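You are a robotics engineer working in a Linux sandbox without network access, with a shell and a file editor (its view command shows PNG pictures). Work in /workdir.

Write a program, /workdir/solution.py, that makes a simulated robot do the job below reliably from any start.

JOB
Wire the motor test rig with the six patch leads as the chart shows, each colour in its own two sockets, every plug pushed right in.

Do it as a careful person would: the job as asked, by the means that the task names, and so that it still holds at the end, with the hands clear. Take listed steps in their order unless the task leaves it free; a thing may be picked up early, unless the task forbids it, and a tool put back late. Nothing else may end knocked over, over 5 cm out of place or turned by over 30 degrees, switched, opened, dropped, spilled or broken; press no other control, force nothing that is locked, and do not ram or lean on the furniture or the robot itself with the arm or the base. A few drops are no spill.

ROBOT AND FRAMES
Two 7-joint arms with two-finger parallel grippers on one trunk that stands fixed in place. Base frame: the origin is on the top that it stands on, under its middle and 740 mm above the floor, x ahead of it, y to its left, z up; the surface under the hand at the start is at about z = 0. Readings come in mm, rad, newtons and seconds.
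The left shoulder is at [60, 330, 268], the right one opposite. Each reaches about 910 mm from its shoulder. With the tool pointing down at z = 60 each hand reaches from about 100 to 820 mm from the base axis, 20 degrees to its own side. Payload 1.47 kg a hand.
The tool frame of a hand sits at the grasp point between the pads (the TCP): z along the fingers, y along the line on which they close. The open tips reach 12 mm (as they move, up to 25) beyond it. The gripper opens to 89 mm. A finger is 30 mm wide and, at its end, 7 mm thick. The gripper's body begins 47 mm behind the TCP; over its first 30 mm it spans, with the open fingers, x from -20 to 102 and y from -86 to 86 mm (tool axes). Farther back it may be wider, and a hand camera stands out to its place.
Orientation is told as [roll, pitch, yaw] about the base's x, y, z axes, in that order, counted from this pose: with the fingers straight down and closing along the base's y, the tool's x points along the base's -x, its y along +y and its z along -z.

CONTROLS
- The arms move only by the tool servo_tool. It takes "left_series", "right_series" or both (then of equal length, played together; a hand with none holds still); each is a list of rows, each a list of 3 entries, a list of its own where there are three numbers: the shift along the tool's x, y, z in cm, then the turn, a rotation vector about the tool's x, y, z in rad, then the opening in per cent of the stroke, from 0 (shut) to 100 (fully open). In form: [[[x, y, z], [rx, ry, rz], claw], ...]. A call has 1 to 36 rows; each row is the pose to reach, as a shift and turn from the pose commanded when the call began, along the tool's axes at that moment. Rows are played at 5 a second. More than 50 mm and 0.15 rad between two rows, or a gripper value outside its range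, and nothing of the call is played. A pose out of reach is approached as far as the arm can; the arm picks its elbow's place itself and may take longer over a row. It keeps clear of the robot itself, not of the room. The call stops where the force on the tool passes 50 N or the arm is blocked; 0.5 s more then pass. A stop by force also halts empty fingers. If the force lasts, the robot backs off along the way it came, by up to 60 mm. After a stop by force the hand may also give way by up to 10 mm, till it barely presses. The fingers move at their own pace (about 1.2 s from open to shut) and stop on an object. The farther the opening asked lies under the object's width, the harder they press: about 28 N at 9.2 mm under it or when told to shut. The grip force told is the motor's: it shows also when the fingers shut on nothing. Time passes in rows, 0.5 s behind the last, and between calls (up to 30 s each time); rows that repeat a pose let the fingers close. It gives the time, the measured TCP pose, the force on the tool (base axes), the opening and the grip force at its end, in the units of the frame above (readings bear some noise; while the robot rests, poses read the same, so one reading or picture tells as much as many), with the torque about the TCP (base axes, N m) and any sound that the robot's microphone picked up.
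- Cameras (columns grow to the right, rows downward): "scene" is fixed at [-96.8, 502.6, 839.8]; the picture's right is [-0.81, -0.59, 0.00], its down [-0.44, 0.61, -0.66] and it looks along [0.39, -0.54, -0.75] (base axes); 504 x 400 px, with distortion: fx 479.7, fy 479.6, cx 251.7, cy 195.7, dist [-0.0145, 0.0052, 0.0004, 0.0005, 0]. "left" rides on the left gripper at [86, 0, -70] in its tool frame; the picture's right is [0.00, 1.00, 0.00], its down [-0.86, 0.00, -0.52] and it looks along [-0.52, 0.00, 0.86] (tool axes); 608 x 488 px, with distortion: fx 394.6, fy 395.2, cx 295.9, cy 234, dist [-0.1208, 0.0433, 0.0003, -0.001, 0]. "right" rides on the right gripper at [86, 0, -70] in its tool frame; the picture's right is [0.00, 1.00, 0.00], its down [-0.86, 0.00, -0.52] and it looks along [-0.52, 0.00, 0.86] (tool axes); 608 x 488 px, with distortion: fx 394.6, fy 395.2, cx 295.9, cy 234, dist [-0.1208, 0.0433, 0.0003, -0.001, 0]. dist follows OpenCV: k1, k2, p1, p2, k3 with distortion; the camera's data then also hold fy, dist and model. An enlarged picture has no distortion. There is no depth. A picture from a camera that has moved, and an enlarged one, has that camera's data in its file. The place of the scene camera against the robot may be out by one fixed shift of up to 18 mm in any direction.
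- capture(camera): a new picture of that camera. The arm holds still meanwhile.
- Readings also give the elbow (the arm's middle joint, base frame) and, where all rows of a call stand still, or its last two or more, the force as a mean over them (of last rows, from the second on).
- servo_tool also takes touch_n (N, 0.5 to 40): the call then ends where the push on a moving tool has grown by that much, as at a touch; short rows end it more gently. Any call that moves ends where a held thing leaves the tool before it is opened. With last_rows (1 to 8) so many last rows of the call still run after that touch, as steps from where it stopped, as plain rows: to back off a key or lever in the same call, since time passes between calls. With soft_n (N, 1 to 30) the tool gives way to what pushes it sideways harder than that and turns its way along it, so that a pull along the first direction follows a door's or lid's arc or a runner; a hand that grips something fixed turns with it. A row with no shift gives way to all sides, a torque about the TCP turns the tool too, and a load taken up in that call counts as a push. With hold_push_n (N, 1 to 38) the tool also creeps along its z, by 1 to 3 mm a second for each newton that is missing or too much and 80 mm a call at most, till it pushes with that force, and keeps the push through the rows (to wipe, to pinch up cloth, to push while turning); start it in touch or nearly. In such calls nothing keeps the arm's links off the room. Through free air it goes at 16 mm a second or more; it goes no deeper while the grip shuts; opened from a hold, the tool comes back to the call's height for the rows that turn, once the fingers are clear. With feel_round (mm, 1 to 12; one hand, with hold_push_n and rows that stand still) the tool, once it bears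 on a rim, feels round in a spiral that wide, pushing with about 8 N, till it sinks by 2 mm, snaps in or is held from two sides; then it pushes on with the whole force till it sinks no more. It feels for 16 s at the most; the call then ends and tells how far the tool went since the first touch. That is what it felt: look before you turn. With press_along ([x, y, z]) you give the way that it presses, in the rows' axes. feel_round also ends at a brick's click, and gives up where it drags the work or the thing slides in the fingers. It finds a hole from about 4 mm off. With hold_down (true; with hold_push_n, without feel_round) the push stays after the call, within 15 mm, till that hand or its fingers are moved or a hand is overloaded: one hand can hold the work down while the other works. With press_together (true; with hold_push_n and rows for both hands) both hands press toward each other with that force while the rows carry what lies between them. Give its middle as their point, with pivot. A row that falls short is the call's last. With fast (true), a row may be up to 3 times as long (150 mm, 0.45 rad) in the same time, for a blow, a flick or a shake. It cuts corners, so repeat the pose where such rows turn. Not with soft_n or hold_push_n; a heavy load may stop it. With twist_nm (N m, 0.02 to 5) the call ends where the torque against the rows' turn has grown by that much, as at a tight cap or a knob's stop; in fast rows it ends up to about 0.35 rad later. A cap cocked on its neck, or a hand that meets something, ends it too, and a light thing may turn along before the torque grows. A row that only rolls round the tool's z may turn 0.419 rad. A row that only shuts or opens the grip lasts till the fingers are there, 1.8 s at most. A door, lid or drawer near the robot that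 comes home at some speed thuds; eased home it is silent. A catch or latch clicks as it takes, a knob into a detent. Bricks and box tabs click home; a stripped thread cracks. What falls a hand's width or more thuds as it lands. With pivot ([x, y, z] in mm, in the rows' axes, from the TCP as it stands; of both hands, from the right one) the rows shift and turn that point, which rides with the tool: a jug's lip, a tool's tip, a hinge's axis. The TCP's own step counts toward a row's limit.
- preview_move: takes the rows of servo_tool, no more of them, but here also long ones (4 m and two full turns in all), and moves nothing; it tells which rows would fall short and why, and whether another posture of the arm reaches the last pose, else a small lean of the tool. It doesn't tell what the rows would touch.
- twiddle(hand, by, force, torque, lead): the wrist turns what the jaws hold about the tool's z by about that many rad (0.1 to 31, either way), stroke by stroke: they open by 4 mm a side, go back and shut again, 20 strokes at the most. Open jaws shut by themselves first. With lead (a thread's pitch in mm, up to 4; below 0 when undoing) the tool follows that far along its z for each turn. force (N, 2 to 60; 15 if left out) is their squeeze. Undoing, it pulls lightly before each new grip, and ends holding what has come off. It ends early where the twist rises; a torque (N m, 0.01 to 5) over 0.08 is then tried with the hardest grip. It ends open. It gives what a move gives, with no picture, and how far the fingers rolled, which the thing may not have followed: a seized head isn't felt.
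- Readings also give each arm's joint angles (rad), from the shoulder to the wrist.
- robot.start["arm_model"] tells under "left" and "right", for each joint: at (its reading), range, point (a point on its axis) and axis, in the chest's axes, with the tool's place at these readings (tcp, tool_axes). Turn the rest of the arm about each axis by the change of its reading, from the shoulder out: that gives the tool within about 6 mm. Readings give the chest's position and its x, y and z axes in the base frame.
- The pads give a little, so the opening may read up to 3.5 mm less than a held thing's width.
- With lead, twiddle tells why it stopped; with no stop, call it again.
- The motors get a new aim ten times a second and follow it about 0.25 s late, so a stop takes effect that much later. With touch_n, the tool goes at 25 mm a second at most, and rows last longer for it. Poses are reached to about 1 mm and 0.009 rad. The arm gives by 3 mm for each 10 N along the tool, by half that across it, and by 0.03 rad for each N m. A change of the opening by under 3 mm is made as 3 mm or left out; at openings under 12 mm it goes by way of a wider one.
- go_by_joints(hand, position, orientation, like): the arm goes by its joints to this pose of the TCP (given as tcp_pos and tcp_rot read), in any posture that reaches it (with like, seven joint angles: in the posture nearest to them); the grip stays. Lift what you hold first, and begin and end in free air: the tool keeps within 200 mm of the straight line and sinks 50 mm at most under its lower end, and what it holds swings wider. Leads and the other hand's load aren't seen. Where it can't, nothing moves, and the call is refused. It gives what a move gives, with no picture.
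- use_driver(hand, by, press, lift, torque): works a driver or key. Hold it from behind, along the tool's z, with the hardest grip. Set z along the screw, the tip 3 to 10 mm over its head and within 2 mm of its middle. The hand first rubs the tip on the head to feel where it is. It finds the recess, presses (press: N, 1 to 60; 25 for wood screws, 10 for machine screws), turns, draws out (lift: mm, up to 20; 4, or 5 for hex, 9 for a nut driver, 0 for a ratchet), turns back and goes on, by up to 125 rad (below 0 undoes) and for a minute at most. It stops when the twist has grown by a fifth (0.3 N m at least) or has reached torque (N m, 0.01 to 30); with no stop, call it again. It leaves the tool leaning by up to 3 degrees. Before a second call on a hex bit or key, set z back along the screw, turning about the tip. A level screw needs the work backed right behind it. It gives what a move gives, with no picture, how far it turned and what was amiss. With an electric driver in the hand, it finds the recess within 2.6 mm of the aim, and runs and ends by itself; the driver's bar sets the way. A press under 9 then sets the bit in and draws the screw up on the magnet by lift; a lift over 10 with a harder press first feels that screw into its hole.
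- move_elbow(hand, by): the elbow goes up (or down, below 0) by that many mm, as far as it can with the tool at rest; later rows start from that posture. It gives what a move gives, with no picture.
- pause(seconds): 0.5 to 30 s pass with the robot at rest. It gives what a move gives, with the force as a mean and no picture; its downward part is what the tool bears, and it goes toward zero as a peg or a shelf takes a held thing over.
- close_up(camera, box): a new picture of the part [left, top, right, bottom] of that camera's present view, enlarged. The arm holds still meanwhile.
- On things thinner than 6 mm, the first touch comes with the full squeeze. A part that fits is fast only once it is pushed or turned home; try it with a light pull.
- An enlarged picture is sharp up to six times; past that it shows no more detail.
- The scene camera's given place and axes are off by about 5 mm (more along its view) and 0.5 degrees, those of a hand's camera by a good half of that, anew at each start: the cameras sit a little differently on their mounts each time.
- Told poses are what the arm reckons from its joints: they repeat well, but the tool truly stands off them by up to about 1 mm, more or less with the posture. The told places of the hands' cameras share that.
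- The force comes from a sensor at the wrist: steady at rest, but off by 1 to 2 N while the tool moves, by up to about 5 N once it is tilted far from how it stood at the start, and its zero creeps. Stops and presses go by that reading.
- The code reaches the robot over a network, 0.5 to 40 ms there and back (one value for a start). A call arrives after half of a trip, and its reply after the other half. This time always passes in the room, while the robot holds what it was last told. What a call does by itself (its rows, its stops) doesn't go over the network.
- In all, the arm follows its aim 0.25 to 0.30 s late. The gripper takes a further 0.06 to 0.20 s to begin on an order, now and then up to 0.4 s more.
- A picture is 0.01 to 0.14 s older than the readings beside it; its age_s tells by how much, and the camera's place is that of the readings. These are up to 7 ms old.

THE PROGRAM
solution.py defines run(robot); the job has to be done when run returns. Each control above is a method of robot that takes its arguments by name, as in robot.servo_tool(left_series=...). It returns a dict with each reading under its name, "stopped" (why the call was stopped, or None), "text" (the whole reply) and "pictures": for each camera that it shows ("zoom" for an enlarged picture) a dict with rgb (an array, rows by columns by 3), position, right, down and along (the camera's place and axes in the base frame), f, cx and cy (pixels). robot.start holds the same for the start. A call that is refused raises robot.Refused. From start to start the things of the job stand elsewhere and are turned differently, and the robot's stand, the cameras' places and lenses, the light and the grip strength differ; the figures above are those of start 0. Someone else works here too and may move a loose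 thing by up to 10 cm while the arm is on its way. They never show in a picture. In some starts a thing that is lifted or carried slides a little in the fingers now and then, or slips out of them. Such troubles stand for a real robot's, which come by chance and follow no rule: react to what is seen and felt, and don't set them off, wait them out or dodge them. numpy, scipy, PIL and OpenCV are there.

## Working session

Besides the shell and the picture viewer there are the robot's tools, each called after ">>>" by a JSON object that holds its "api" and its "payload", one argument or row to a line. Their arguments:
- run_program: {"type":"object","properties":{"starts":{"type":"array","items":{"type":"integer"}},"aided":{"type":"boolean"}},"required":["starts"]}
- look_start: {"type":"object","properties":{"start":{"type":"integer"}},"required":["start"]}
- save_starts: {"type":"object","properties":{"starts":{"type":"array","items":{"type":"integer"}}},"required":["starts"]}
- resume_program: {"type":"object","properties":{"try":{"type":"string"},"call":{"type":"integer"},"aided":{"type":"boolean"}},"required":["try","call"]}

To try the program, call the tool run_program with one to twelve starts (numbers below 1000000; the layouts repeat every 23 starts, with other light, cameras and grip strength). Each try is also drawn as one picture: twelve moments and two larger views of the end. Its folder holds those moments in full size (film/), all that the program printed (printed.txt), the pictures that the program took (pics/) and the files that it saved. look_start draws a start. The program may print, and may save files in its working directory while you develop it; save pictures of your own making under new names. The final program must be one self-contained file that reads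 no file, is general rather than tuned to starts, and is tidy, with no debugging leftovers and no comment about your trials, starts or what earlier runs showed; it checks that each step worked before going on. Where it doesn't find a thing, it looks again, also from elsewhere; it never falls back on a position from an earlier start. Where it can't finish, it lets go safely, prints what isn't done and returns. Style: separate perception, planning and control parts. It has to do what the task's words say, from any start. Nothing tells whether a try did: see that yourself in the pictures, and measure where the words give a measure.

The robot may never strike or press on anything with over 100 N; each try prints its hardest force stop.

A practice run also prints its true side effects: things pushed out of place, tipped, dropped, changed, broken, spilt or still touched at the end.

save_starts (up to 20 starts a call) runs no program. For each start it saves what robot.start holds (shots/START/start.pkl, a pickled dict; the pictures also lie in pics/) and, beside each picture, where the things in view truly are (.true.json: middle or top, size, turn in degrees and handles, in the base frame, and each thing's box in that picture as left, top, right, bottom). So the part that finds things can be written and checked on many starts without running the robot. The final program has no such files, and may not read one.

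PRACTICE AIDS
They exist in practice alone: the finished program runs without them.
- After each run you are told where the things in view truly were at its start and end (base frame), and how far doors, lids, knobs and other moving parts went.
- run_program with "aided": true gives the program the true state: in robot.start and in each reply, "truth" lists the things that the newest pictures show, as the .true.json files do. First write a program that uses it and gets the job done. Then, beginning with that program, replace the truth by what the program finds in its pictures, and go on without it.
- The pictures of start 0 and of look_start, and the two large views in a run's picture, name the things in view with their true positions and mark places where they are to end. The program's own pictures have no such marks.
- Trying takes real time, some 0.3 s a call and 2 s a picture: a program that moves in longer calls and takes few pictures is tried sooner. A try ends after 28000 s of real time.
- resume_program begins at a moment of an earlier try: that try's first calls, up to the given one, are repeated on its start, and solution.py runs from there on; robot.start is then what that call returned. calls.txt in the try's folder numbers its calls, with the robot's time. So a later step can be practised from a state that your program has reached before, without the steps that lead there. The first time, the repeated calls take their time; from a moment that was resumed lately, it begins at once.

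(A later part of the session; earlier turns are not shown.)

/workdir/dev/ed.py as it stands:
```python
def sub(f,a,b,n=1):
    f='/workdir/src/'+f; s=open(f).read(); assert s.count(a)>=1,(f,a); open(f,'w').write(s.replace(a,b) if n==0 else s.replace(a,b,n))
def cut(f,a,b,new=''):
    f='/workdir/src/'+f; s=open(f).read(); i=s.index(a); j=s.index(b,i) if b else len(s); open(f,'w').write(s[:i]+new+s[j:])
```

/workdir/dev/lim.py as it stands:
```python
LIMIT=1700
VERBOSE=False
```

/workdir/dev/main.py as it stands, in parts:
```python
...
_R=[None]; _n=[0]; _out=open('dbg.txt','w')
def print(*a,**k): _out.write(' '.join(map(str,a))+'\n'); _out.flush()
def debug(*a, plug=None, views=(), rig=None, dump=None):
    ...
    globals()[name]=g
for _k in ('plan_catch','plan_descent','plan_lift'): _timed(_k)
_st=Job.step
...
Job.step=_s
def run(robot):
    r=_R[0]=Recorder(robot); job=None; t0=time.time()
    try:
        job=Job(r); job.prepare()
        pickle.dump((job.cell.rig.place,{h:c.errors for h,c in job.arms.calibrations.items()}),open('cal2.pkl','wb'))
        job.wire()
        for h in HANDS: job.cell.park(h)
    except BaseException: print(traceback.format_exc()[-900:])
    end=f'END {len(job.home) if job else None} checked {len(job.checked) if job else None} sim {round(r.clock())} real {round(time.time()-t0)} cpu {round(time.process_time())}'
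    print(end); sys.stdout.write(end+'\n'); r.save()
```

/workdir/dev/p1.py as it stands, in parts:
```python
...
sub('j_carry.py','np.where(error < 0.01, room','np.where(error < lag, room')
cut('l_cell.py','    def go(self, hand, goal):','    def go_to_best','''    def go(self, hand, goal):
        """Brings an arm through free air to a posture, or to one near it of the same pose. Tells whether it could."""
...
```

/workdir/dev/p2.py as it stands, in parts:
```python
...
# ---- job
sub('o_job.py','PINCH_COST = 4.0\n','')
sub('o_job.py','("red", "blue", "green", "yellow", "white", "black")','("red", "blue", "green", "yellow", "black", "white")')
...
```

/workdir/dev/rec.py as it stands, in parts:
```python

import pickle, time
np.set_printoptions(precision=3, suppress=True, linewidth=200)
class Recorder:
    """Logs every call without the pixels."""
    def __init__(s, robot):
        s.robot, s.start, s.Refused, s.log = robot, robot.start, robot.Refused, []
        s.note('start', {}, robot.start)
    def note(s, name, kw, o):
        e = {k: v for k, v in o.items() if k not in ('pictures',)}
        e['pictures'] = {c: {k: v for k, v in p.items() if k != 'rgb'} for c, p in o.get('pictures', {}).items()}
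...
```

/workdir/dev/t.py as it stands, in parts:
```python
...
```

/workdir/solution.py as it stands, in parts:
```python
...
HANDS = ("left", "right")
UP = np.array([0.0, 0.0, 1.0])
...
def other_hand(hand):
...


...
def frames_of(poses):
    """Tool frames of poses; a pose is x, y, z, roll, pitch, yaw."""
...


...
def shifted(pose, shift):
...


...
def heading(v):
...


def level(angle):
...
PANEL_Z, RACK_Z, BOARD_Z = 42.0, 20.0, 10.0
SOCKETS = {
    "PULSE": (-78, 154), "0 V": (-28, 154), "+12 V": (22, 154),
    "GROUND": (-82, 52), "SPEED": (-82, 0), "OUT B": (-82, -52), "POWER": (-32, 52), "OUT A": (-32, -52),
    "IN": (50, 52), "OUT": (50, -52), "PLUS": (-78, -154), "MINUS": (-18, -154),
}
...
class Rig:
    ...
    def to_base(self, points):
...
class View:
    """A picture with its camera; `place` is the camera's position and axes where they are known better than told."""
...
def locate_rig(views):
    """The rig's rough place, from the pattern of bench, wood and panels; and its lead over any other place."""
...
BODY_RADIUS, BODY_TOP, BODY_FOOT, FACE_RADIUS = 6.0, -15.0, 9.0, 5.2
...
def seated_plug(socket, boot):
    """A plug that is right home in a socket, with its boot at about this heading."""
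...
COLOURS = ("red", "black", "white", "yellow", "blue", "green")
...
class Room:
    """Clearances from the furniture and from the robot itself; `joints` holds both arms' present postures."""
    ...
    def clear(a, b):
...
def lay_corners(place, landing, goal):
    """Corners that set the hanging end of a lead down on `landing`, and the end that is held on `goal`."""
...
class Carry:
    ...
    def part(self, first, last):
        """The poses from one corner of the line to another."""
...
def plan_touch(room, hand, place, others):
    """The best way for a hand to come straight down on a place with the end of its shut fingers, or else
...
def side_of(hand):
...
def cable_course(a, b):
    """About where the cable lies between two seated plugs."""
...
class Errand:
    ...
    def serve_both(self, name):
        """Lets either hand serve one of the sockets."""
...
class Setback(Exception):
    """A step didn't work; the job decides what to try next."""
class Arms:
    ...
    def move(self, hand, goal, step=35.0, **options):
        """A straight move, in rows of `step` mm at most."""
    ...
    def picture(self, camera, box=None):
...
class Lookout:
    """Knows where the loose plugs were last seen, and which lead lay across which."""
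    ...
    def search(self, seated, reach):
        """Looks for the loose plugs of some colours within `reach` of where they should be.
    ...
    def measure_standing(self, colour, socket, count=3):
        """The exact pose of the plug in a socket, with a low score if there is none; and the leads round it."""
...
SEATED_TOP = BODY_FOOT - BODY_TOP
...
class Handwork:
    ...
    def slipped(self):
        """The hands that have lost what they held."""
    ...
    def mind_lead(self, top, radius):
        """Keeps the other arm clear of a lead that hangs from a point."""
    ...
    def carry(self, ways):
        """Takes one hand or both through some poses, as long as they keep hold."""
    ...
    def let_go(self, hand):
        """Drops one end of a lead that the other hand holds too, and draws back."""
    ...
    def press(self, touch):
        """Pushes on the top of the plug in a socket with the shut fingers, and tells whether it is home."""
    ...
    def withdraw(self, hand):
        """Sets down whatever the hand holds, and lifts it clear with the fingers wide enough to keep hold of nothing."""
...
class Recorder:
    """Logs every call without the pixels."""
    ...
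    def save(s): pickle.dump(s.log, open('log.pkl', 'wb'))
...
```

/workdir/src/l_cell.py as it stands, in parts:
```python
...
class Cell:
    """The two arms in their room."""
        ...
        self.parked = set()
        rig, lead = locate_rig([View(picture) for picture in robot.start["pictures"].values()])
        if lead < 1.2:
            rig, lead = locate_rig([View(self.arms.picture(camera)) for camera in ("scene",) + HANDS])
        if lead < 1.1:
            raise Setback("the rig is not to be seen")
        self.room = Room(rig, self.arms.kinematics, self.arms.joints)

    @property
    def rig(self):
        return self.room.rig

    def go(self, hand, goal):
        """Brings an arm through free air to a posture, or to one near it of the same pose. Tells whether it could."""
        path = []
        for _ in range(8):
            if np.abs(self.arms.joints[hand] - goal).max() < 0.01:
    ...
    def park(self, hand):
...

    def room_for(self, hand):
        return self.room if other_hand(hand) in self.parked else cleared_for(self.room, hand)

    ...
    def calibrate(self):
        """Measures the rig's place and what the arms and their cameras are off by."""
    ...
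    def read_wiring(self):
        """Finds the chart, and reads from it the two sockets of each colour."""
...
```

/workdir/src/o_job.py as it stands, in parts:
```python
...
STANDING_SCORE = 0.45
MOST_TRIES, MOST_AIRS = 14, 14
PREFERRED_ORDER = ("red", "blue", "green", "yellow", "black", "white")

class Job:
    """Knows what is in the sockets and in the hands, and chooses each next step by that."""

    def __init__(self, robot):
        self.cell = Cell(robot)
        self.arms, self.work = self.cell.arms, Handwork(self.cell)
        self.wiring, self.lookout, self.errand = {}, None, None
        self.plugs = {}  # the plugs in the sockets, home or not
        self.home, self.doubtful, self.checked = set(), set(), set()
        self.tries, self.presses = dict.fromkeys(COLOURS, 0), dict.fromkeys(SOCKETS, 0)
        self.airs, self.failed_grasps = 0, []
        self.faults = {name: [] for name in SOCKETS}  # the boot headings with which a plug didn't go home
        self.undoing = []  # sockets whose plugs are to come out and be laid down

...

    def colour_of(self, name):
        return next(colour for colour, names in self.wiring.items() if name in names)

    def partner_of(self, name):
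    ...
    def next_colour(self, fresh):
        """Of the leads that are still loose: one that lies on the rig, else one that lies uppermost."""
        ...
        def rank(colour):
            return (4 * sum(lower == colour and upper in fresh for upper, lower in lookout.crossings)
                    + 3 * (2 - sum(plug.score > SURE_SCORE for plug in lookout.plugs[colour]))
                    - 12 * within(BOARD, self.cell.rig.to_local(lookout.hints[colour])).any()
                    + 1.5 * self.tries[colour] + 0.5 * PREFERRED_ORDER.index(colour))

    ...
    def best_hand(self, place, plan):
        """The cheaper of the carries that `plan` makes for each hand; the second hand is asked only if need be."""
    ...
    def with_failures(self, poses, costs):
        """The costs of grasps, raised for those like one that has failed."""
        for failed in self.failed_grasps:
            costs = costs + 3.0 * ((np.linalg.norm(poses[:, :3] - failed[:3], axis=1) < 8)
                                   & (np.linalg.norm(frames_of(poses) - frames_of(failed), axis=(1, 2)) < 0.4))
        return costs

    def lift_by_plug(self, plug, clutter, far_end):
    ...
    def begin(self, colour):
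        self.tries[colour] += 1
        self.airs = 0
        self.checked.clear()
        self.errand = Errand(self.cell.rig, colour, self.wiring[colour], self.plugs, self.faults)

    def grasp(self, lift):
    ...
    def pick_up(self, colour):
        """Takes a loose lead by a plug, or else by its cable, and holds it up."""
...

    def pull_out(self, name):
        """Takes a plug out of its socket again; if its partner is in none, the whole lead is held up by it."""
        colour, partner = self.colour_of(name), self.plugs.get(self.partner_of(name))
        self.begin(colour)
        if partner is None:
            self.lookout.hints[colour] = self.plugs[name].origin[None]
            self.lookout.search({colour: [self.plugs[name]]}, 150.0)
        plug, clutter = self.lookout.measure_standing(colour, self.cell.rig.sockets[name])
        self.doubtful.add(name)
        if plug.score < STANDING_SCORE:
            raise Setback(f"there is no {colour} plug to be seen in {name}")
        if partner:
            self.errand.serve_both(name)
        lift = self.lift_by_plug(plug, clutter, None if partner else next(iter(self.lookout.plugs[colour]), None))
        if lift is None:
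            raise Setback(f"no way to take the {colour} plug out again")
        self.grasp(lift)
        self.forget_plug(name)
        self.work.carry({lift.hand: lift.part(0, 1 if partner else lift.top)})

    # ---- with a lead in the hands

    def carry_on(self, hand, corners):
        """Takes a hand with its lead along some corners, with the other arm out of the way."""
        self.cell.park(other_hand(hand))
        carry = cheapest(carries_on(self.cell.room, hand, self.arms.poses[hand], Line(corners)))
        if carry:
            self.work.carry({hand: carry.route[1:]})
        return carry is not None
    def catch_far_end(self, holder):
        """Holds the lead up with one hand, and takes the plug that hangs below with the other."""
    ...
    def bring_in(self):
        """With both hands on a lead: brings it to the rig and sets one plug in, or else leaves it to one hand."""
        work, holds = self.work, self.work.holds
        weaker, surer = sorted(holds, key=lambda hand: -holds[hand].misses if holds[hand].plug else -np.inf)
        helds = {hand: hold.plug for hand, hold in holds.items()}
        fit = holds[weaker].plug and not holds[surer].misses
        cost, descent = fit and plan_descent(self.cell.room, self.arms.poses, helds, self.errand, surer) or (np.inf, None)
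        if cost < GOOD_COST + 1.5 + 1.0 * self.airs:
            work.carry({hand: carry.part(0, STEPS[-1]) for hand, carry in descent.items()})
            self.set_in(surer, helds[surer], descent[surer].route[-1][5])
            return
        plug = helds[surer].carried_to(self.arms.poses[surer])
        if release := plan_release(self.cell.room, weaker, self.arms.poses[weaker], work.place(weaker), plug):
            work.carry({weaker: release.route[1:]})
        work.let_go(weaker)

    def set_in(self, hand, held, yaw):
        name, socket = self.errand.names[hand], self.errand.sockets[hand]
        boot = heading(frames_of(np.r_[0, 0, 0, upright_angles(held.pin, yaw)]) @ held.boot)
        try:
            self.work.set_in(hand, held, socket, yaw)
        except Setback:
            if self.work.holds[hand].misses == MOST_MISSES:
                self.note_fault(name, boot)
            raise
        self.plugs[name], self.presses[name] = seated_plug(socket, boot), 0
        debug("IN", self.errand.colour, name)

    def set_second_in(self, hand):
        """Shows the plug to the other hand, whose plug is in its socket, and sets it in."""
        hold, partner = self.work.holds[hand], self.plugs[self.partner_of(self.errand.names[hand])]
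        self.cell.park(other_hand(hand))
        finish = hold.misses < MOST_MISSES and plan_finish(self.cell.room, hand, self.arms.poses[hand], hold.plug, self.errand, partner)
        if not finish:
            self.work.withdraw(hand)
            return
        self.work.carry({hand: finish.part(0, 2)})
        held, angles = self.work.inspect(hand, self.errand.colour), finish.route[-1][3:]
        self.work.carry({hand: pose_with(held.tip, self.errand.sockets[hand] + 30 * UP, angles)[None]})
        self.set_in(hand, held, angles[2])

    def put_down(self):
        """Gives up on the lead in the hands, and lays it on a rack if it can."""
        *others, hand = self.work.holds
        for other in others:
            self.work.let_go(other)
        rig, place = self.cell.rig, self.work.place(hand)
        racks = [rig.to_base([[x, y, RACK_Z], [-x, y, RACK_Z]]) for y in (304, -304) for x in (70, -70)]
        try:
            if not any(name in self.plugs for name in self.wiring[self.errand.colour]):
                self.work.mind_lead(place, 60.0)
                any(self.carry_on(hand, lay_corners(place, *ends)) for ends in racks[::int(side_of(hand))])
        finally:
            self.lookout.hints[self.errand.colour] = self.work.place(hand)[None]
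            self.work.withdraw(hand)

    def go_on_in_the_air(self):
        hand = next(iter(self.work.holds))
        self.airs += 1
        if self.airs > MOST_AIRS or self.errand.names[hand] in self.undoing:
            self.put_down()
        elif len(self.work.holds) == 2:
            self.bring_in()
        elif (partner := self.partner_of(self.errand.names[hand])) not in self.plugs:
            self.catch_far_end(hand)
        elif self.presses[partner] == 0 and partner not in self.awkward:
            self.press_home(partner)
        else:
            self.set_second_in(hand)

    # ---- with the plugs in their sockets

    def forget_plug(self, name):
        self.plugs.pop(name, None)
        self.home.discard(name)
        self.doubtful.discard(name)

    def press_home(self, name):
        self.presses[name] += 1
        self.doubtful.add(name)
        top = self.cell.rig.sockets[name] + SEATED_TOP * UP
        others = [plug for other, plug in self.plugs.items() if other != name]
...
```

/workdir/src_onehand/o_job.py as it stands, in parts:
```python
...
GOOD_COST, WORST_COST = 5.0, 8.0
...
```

```bash
cd /workdir; cat runs/03[34]_start*/dbg.txt | grep "s\] press" | awk '{printf "%.1f\n",$5}' | sort -n | uniq -c | awk '{printf "%s:%s ",$2,$1}'; echo; for k in 2 4 5 9 11 14; do echo "$k: $(grep -E 's\] (press|IN|SEATED)' runs/034_start$k/dbg.txt | awk '{ if($3=="press") printf "p%s ",$5; else if($3=="IN") printf "I "; else printf "S "}' | sed -E 's/p-?0\.[0-9] S/ok/g' | cut -c1-330)"; done; grep -h "s\] standing" runs/034_start{9,18,20}/dbg.txt | awk '{print $4,$NF}' | sort -k2 | head -12 | tr '\n' ' '
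```

```text
-4.1:1 -4.0:2 -3.9:1 -3.6:1 -3.3:1 -2.8:1 -0.5:1 -0.3:6 -0.2:10 -0.1:14 -0.0:10 0.0:11 0.1:26 0.2:21 0.3:9 0.4:6 0.5:2 0.6:1 0.8:1 0.9:1 1.0:2 1.2:1 1.3:3 1.4:2 1.5:1 1.6:7 1.7:2 1.8:3 2.0:5 2.1:3 2.3:4 2.4:2 2.5:1 2.6:1 2.8:2 3.2:1 3.7:1 4.6:1 4.8:2 
2: I I ok ok I I ok ok I I ok ok I I p1.6 ok p2.8 
4: I I ok p2.3 p2.1 I p2.8 p2.6 I p4.6 p3.7 I p2.0 p1.6 I p2.1 p0.8 I p2.0 p1.4 I p1.0 p2.3 I p1.6 p1.2 I p1.3 p2.1 I p1.8 p0.9 I p1.6 p1.7 I p2.3 p1.6 I p1.6 p1.7 I 
5: I I ok ok I I ok ok I I ok ok I I I ok ok I I ok p2.3 p2.4 I p2.0 p1.6 I p2.5 p2.4 
9: I I ok ok I I ok ok I I I ok ok I I ok ok I I p1.3 ok p1.3 I ok I I ok ok 
11: I I ok ok I I ok ok I I ok ok I I ok ok I I ok ok I I p-4.0 I I ok p2.0 p2.0 I p1.5 p1.8 
14: I I ok ok I I ok ok I I p-2.8 I I ok ok I I ok p1.4 p1.8 I p3.2 p1.0 I 
black 0.54 black 0.54 black 0.55 black 0.56 white 0.59 black 0.61 white 0.61 white 0.61 black 0.63 white 0.63 white 0.66 yellow 0.66 
```

```bash
cd /workdir/dev; cat > p3.py <<'E'
from ed import *
cut('o_job.py','class Job:','    def colour_of(','''class Seat:
    """A plug in a socket, and what is known of it."""

    def __init__(self, plug):
        self.plug = plug
        self.home = self.stuck = self.checked = False
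        self.presses = self.looks = 0


class Job:
    """Knows what is in the sockets and in the hands, and chooses each next step by that."""

    def __init__(self, cell, wiring):
        self.cell, self.wiring = cell, wiring
        self.arms, self.work, self.lookout = cell.arms, Handwork(cell), Lookout(cell)
        self.seats = {}
        self.errand, self.airs = None, 0  # the lead in the hands, and how many steps have been taken with it
        self.tries, self.tried_grasps = dict.fromkeys(COLOURS, 0), []
        self.faults = {name: [] for name in SOCKETS}  # the boot headings with which a plug didn't go home
        self.undoing = []  # the sockets whose plugs are to come out and be laid down

    @property
    def plugs(self):
        return {name: seat.plug for name, seat in self.seats.items()}

''')
sub('o_job.py','self.failed_grasps','self.tried_grasps',0)
sub('o_job.py','''        """The costs of grasps, raised for those like one that has failed."""
        for failed in self.tried_grasps:
            costs = costs + 3.0 * ((np.linalg.norm(poses[:, :3] - failed[:3], axis=1) < 8)
                                   & (np.linalg.norm(frames_of(poses) - frames_of(failed), axis=(1, 2)) < 0.4))''','''        """The costs of grasps, raised for those like one that has been tried."""
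        for tried in self.tried_grasps:
            costs = costs + 3.0 * ((np.linalg.norm(poses[:, :3] - tried[:3], axis=1) < 8)
                                   & (np.linalg.norm(frames_of(poses) - frames_of(tried), axis=(1, 2)) < 0.4))''')
sub('o_job.py','''                    + 1.5 * self.tries[colour] + 0.5''','''                    - 3 * sum(len(self.faults[name]) for name in self.wiring[colour])
                    + 1.5 * self.tries[colour] + 0.5''')
sub('o_job.py','        self.checked.clear()\n','        for seat in self.seats.values():\n            seat.checked = False\n')
cut('o_job.py','    def pull_out(self','    # ---- with a lead in the hands','''    def pull_out(self, name):
        """Takes a plug out of its socket again; if its partner is in none, the whole lead is held up by it."""
        colour, seat, partner = self.colour_of(name), self.seats[name], self.plugs.get(self.partner_of(name))
        self.begin(colour)
        if partner is None:
            self.lookout.hints[colour] = seat.plug.origin[None]
            self.lookout.search({colour: [seat.plug]}, 150.0)
        plug, clutter = self.lookout.measure_standing(colour, self.cell.rig.sockets[name])
        if plug.score < STANDING_SCORE:
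            self.press_home(name)
            raise Setback(f"the {colour} plug in {name} can't be made out")
        if partner:
            self.errand.serve_both(name)
        lift = self.lift_by_plug(plug, clutter, None if partner else next(iter(self.lookout.plugs[colour]), None))
        if lift is None:
            raise Setback(f"no way to take the {colour} plug out again")
        self.seats[name] = Seat(seat.plug)
        self.grasp(lift)
        del self.seats[name]
        if name in self.undoing:
            self.airs = MOST_AIRS
        self.work.carry({lift.hand: lift.part(0, 1 if partner else lift.top)})

''')
sub('o_job.py','fit = holds[weaker].plug and not holds[surer].misses','fit = holds[weaker].plug and holds[weaker].misses < MOST_MISSES and not holds[surer].misses')
sub('o_job.py','        self.plugs[name], self.presses[name] = seated_plug(socket, boot), 0\n','        self.seats[name] = Seat(seated_plug(socket, boot))\n')
sub('o_job.py','''            self.work.withdraw(hand)
            return
''','''            self.put_down()
            return
''')
cut('o_job.py','    def put_down(self',None,'''    def put_down(self):
        """Gives up on the lead in the hands. It is laid on a rack, or beside its socket if one plug is in."""
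        *others, hand = self.work.holds
        for other in others:
            self.work.let_go(other)
        rig, colour, place = self.cell.rig, self.errand.colour, self.work.place(hand)
        partner = next((self.plugs[name] for name in self.wiring[colour] if name in self.seats), None)
        racks = [rig.to_base([[x, y, RACK_Z], [-x, y, RACK_Z]]) for y in (304, -304) for x in (70, -70)]
        try:
            if partner:
                nearer = 25 * level(heading(partner.origin - place))
                self.arms.move(hand, shifted(self.arms.poses[hand], nearer), 10.0, touch_n=8.0)
            else:
                self.work.mind_lead(place, 60.0)
                any(self.carry_on(hand, lay_corners(place, *ends)) for ends in racks[::int(side_of(hand))])
        finally:
            self.lookout.hints[colour] = self.work.place(hand)[None]
            self.work.withdraw(hand)

    def go_on_in_the_air(self):
        hand = next(iter(self.work.holds))
        partner = self.partner_of(self.errand.names[hand])
        self.airs += 1
        if self.airs > MOST_AIRS:
            self.put_down()
        elif len(self.work.holds) == 2:
            self.bring_in()
        elif partner not in self.seats:
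            self.catch_far_end(hand)
        elif self.seats[partner].presses == 0:
            self.press_home(partner)
        else:
            self.set_second_in(hand)

    # ---- with the plugs in their sockets

    def note_fault(self, name, boot):
        """A plug didn't go home, as when a cable lies under it. It is to be tried at another heading; every second time
        before its partner, with the cable held up; and every fourth time before the leads that run close by."""
        self.faults[name].append(boot)
        if len(self.faults[name]) % 2 == 0:
            self.undoing = [name]
        if len(self.faults[name]) % 4 == 0:
            self.undoing.append(self.partner_of(name))
            for names in self.wiring.values():
                if set(names) <= set(self.seats):
                    course = cable_course(*(self.plugs[other] for other in names))
                    if np.linalg.norm(course - self.cell.rig.sockets[name], axis=1).min() < 45:
                        self.undoing += names

    def give_up_on(self, name):
        seat = self.seats[name]
        seat.home, seat.stuck = False, True
        self.note_fault(name, heading(seat.plug.boot))
        raise Setback(f"the {self.colour_of(name)} plug is not home in {name}")

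    def press_home(self, name):
        """Presses on a plug with a free hand; that tells whether it is there, and whether it is home."""
        seat, top = self.seats[name], self.cell.rig.sockets[name] + SEATED_TOP * UP
        others = [plug for other, plug in self.plugs.items() if other != name]
        seat.presses += 1
        seat.stuck |= seat.presses > MOST_PRESSES
        if self.work.holds:
            touch = plan_touch(self.cell.room, other_hand(next(iter(self.work.holds))), top, others)
        else:
            touch = self.best_hand(top, lambda room, hand: plan_touch(room, hand, top, others))
        if touch is None or (self.work.holds and touch.cost > GOOD_COST):
            raise Setback(f"no way to press the plug in {name}")
        proud = self.work.press(touch)
        if proud < NO_PLUG:
            del self.seats[name]
            self.lookout.hints[self.colour_of(name)] = top[None]
            raise Setback(f"there is no plug in {name}")
        if proud > HOME_SLACK:
            self.give_up_on(name)
        seat.home, seat.stuck = True, False
        debug("SEATED", name, sum(seat.home for seat in self.seats.values()))

    def look_at(self, name):
        """Looks whether a plug is still home. If it doesn't seem so, it is pressed and looked at once more."""
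        seat = self.seats[name]
        seat.checked = True
        plug, _ = self.lookout.measure_standing(self.colour_of(name), self.cell.rig.sockets[name], 2 + seat.looks)
        seen, proud = plug.score > STANDING_SCORE, plug.origin[2] - PANEL_Z - BODY_FOOT > 1.3
        if seat.looks == 0 and (proud or not seen):
            seat.looks, seat.home, seat.checked = 1, False, False
        elif seen and proud:
            self.give_up_on(name)

    # ---- step by step

    def step(self):
        """Does the next thing; tells whether there was any left to do."""
        self.cell.room.lead = None
        hopeful = [colour for colour in self.wiring if self.tries[colour] < MOST_TRIES]
        seats = {name: seat for name, seat in self.seats.items() if self.colour_of(name) in hopeful}
        self.undoing = [name for name in self.undoing if name in seats]
        if self.work.holds:
            self.go_on_in_the_air()
        elif self.undoing:
            self.pull_out(self.undoing[0])
        elif lone := [name for name in seats if self.partner_of(name) not in seats]:
            self.pull_out(lone[0])
        elif unpressed := [name for name, seat in self.seats.items() if not seat.home and not seat.stuck]:
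            self.press_home(unpressed[0])
        elif stuck := [name for name, seat in seats.items() if seat.stuck]:
            self.pull_out(stuck[0])
        elif fresh := [colour for colour in hopeful if not set(self.wiring[colour]) & set(seats)]:
            self.pick_up(self.next_colour(fresh))
        elif unchecked := [name for name, seat in self.seats.items() if seat.home and not seat.checked]:
            self.look_at(min(unchecked, key=list(SOCKETS).index))
        else:
            return False
        return True

    def recover(self):
        """After a setback: notes what the hands have lost, and lifts the empty ones clear."""
        for hand in self.work.slipped():
            self.lookout.hints[self.errand.colour] = self.work.place(hand)[None]
            del self.work.holds[hand]
        for hand in set(HANDS) - self.cell.parked - set(self.work.holds):
            with contextlib.suppress(Setback):
                self.work.withdraw(hand)

    def wire(self):
        for _ in range(MOST_STEPS):
            try:
                if not self.step():
                    return
            except Setback as setback:
                print("Setback:", setback)
                self.recover()

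    def finish(self):
        """Lets go of what is still held, takes both hands away, and says what isn't done."""
        with contextlib.suppress(Setback):
            if self.work.holds:
                self.put_down()
        self.cell.room.lead = None
        self.cell.park_both()
        undone = [f"{colour} in {name}" for colour, names in self.wiring.items() for name in names
                  if name not in self.seats or not self.seats[name].home]
        print("Not plugged in: " + ", ".join(undone) if undone else "All six leads are plugged in as the chart shows.")


def set_up(robot):
    """Finds the rig, calibrates the arms by it and reads the chart; None if that doesn't work in a few goes."""
    arms = Arms(robot)
    for _ in range(3):
        try:
            cell = Cell(arms)
            cell.calibrate()
            return Job(cell, cell.read_wiring())
        except Setback as setback:
            print("Setback:", setback)
    return None


def run(robot):
    job = set_up(robot)
    if job is None:
        print("Nothing is plugged in: the rig or its chart can't be made out.")
        return
    job.wire()
    job.finish()
''')
sub('o_job.py','MOST_TRIES, MOST_AIRS = 14, 14','MOST_STEPS, MOST_TRIES, MOST_AIRS, MOST_PRESSES = 400, 14, 14, 5')
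cut('l_cell.py','    def __init__(self, robot):','    @property','''    def __init__(self, arms):
        self.arms = arms
        self.rng = np.random.default_rng(0)
        self.parked = set()
        rig, lead = locate_rig([View(picture) for picture in arms.robot.start["pictures"].values()])
        if lead < 1.2:
            rig, lead = locate_rig([View(arms.picture(camera)) for camera in ("scene",) + HANDS])
        if lead < 1.1:
            raise Setback("the rig is not to be seen")
        self.room = Room(rig, arms.kinematics, arms.joints)

''')
sub('l_cell.py','''    def room_for(''','''    def park_both(self):
        for hand in HANDS * 2:
            with contextlib.suppress(Setback):
                self.park(hand)

    def room_for(''')
E
python3 p3.py; cat > /tmp/fix.py <<'E'
s=open('/workdir/dev/main.py').read()
i=s.index('def run(robot):')
s=s[:i]+'''def run(robot):
    r=_R[0]=Recorder(robot); job=None; t0=time.time()
    try:
        job=set_up(r)
        pickle.dump((job.cell.rig.place,{h:c.errors for h,c in job.arms.calibrations.items()}),open('cal2.pkl','wb'))
        job.wire(); job.finish()
    except BaseException: print(traceback.format_exc()[-900:])
    S=job.seats.values() if job else []
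    end=f'END {sum(s.home for s in S)} checked {sum(s.checked for s in S)} sim {round(r.clock())} real {round(time.time()-t0)} cpu {round(time.process_time())}'
    print(end); sys.stdout.write(end+'\\n'); r.save()
'''
open('/workdir/dev/main.py','w').write(s)
E
python3 /tmp/fix.py; sed -i "s/for _k in ('plan_catch','plan_descent','plan_lift')/for _k in ('plan_catch','plan_descent','plan_lift','plan_finish') [:3]/" main.py; printf 'LIMIT=2600\n' > lim.py; cd ..; dev/mk.sh dev/main.py dev/lim.py; python3 -m pyflakes solution.py 2>&1 | head; cd dev; (python3 t.py 1 > /tmp/t1.txt 2>&1 &) ; python3 t.py 11 > /tmp/t11.txt 2>&1; sleep 15; paste /tmp/t1.txt /tmp/t11.txt
```

```text
built
python3.13: No module named pyflakes
	
 (280, -115) yel t124 c0.7 s45 4s d6.4 6s touch 1.2 p0.0 3	 (280, -265) red t124 c1.0 s35 2s d2.6 3s touch 0.6 p0.0 2
 (330, -15) red t71 c0.5 s0 4s d2.1 5s touch 0.3 p0.0 1	 (330, -315) yel t71 c0.5 s0 6s d2.9 4s touch 0.4 p0.0 1
 (330, -65) bla t22 c1.4 s55 2s d1.1 3s touch 0.7 p0.0 1	 (280, -265) red t22 c2.0 s54 3s d2.1 3s touch 1.2 p0.0 1
 (330, -115) blu t146 c3.3 s61 5s d4.5 4s touch 1.1 p0.0 1	 (330, -315) red t146 c2.5 s62 4s None 2s 
 (330, -215) yel t44 c1.2 s34 2s d1.0 4s touch 1.3 p0.0 2	 (330, -315) gre t44 c1.4 s34 6s d2.9 2s touch 1.8 p0.3 1
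 (280, -265) blu t123 c4.6 s44 22s d7.5 3s touch 0.7 p0.0 2	 (330, -315) whi t123 c4.1 s44 14s d8.1 1s touch 1.3 p0.0 1
 (280, -265) bla t86 c0.8 s19 4s d6.3 3s touch 2.1 p0.7 2	 (280, -265) yel t86 c1.7 s19 4s d6.2 4s touch 0.7 p0.0 2
 (330, -15) bla t84 c0.5 s20 2s d3.3 3s touch 0.9 p0.0 1	 (330, -315) red t84 c0.5 s0 3s d2.3 3s touch 0.7 p0.0 1
 (330, -315) red t38 c1.7 s54 2s d4.2 2s touch 1.7 p0.7 1	 (280, -265) blu t38 c2.2 s62 3s d2.2 3s touch 1.5 p0.0 2
 (330, -315) bla t121 c1.2 s45 2s d6.2 3s touch 1.3 p0.3 1	 (330, -315) blu t121 c5.1 s62 22s d0.7 3s touch 1.2 p0.3 2
 (330, -15) blu t133 c1.0 s45 2s d8.5 3s touch 2.5 p-0.3 2	 (330, -315) gre t133 c3.3 s55 4s d6.9 2s touch 1.2 p0.7 1
```

```bash
cd /workdir; ls; wc -l src/*.py; ls runs | tail -20; cat dev/mk.sh; cat dev/main.py; cat dev/lim.py
```

```text
__pycache__
dev
pics
runs
shots
solution.py
src
src_onehand
src_v1
src_v2
start0
view
   134 src/a_head.py
    51 src/a_station.py
    58 src/b_view.py
   137 src/c_rig.py
   264 src/d_plug.py
   207 src/e_leads.py
    81 src/e_tangle.py
    56 src/e_zhang.py
    82 src/f_chart.py
   216 src/g_arm.py
   108 src/h_moves.py
   169 src/i_grasp.py
   207 src/j_carry.py
   257 src/j_pair.py
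   133 src/k_control.py
   131 src/l_cell.py
   141 src/m_lookout.py
   218 src/n_handwork.py
   403 src/o_job.py
  3053 total
032_start0
032_start12
032_start20
032_start3
032_start6
033_start0
033_start12
033_start6
034_start1
034_start10
034_start11
034_start14
034_start15
034_start18
034_start2
034_start20
034_start3
034_start4
034_start5
034_start9
#!/bin/bash
cd /workdir; cat src/*.py dev/rec.py "$@" > solution.py; python3 -m py_compile solution.py && echo built
import traceback, sys, types, io, os
_sol=sys.modules['sol']=types.ModuleType('sol')
for _k,_v in list(globals().items()):
    if isinstance(_v,type) and _v.__module__==Plug.__module__ and _v is not Plug: _v.__module__='sol'; setattr(_sol,_k,_v)
Plug.__module__='sol'; _sol.Plug=Plug
class _P(pickle.Pickler):
    def persistent_id(s,o): return 'robot' if isinstance(o,(Recorder,View)) else None
def _dump(name,obj):
    try:
        with open(f'{name}{len(_R[0].log)-1:04d}.pkl','wb') as f: _P(f).dump(obj)
    except Exception as e: print('dump failed',e)
_R=[None]; _n=[0]; _out=open('dbg.txt','w')
def print(*a,**k): _out.write(' '.join(map(str,a))+'\n'); _out.flush()
def debug(*a, plug=None, views=(), rig=None, dump=None):
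    r=_R[0]; extra=''
    if dump is not None: _dump(a[0],dump)
    if plug is None and len(views):
        _n[0]+=1; cv2.imwrite(f'd{_n[0]:03d}_{a[0]}.jpg',cv2.resize(views[0].rgb[...,::-1],(400,320),interpolation=cv2.INTER_AREA)); extra=f'd{_n[0]:03d}'
    if plug is not None:
        _n[0]+=1; ims=[]
        for v in views:
            im=v.rgb[...,::-1].copy(); _,uv,n,l,parts=PlugFitter.outline(PlugFitter.__new__(PlugFitter),v,plug.origin[None],plug.frame[None],1.0)
            for p,w in zip(uv[0],l[0]):
                if w>0: cv2.circle(im,(int(round(p[0])),int(round(p[1]))),2,(0,255,0),-1)
            ims.append(cv2.resize(im,(400,320),interpolation=cv2.INTER_AREA))
        cv2.imwrite(f'd{_n[0]:03d}_{a[0]}.jpg',np.hstack(ims))
        extra=f"d{_n[0]:03d} at {rig.to_local(plug.origin).round(1)} tilt {np.degrees(plug.tilt):.0f} boot {np.degrees(np.arcsin(plug.boot[2])):.0f} score {plug.score:.2f}"
    print(f"[{len(r.log)-1} {r.clock():.0f}s]",*[np.round(x,2) if isinstance(x,np.ndarray) else x for x in a],extra)
Recorder.clock=lambda s: next(e[2]['clock'] for e in s.log[::-1] if not isinstance(e[2],str) and 'clock' in e[2])
_enl=Arms.enlarged
def _e(s,*a): s.last_view=_enl(s,*a); return s.last_view
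Arms.enlarged=_e
def _timed(name):
    f=globals()[name]
    def g(*a,**k):
        _dump(name,a); t=time.process_time(); o=f(*a,**k); t=time.process_time()-t
        if t>6: debug('slow',name,round(t))
        return o
    globals()[name]=g
for _k in ('plan_catch','plan_descent','plan_lift','plan_finish') [:3]: _timed(_k)
_st=Job.step
def _s(s): return _st(s) if _R[0].clock()<LIMIT else False
Job.step=_s
def run(robot):
    r=_R[0]=Recorder(robot); job=None; t0=time.time()
    try:
        job=set_up(r)
        pickle.dump((job.cell.rig.place,{h:c.errors for h,c in job.arms.calibrations.items()}),open('cal2.pkl','wb'))
        job.wire(); job.finish()
    except BaseException: print(traceback.format_exc()[-900:])
    S=job.seats.values() if job else []
    end=f'END {sum(s.home for s in S)} checked {sum(s.checked for s in S)} sim {round(r.clock())} real {round(time.time()-t0)} cpu {round(time.process_time())}'
    print(end); sys.stdout.write(end+'\n'); r.save()
LIMIT=2600
```

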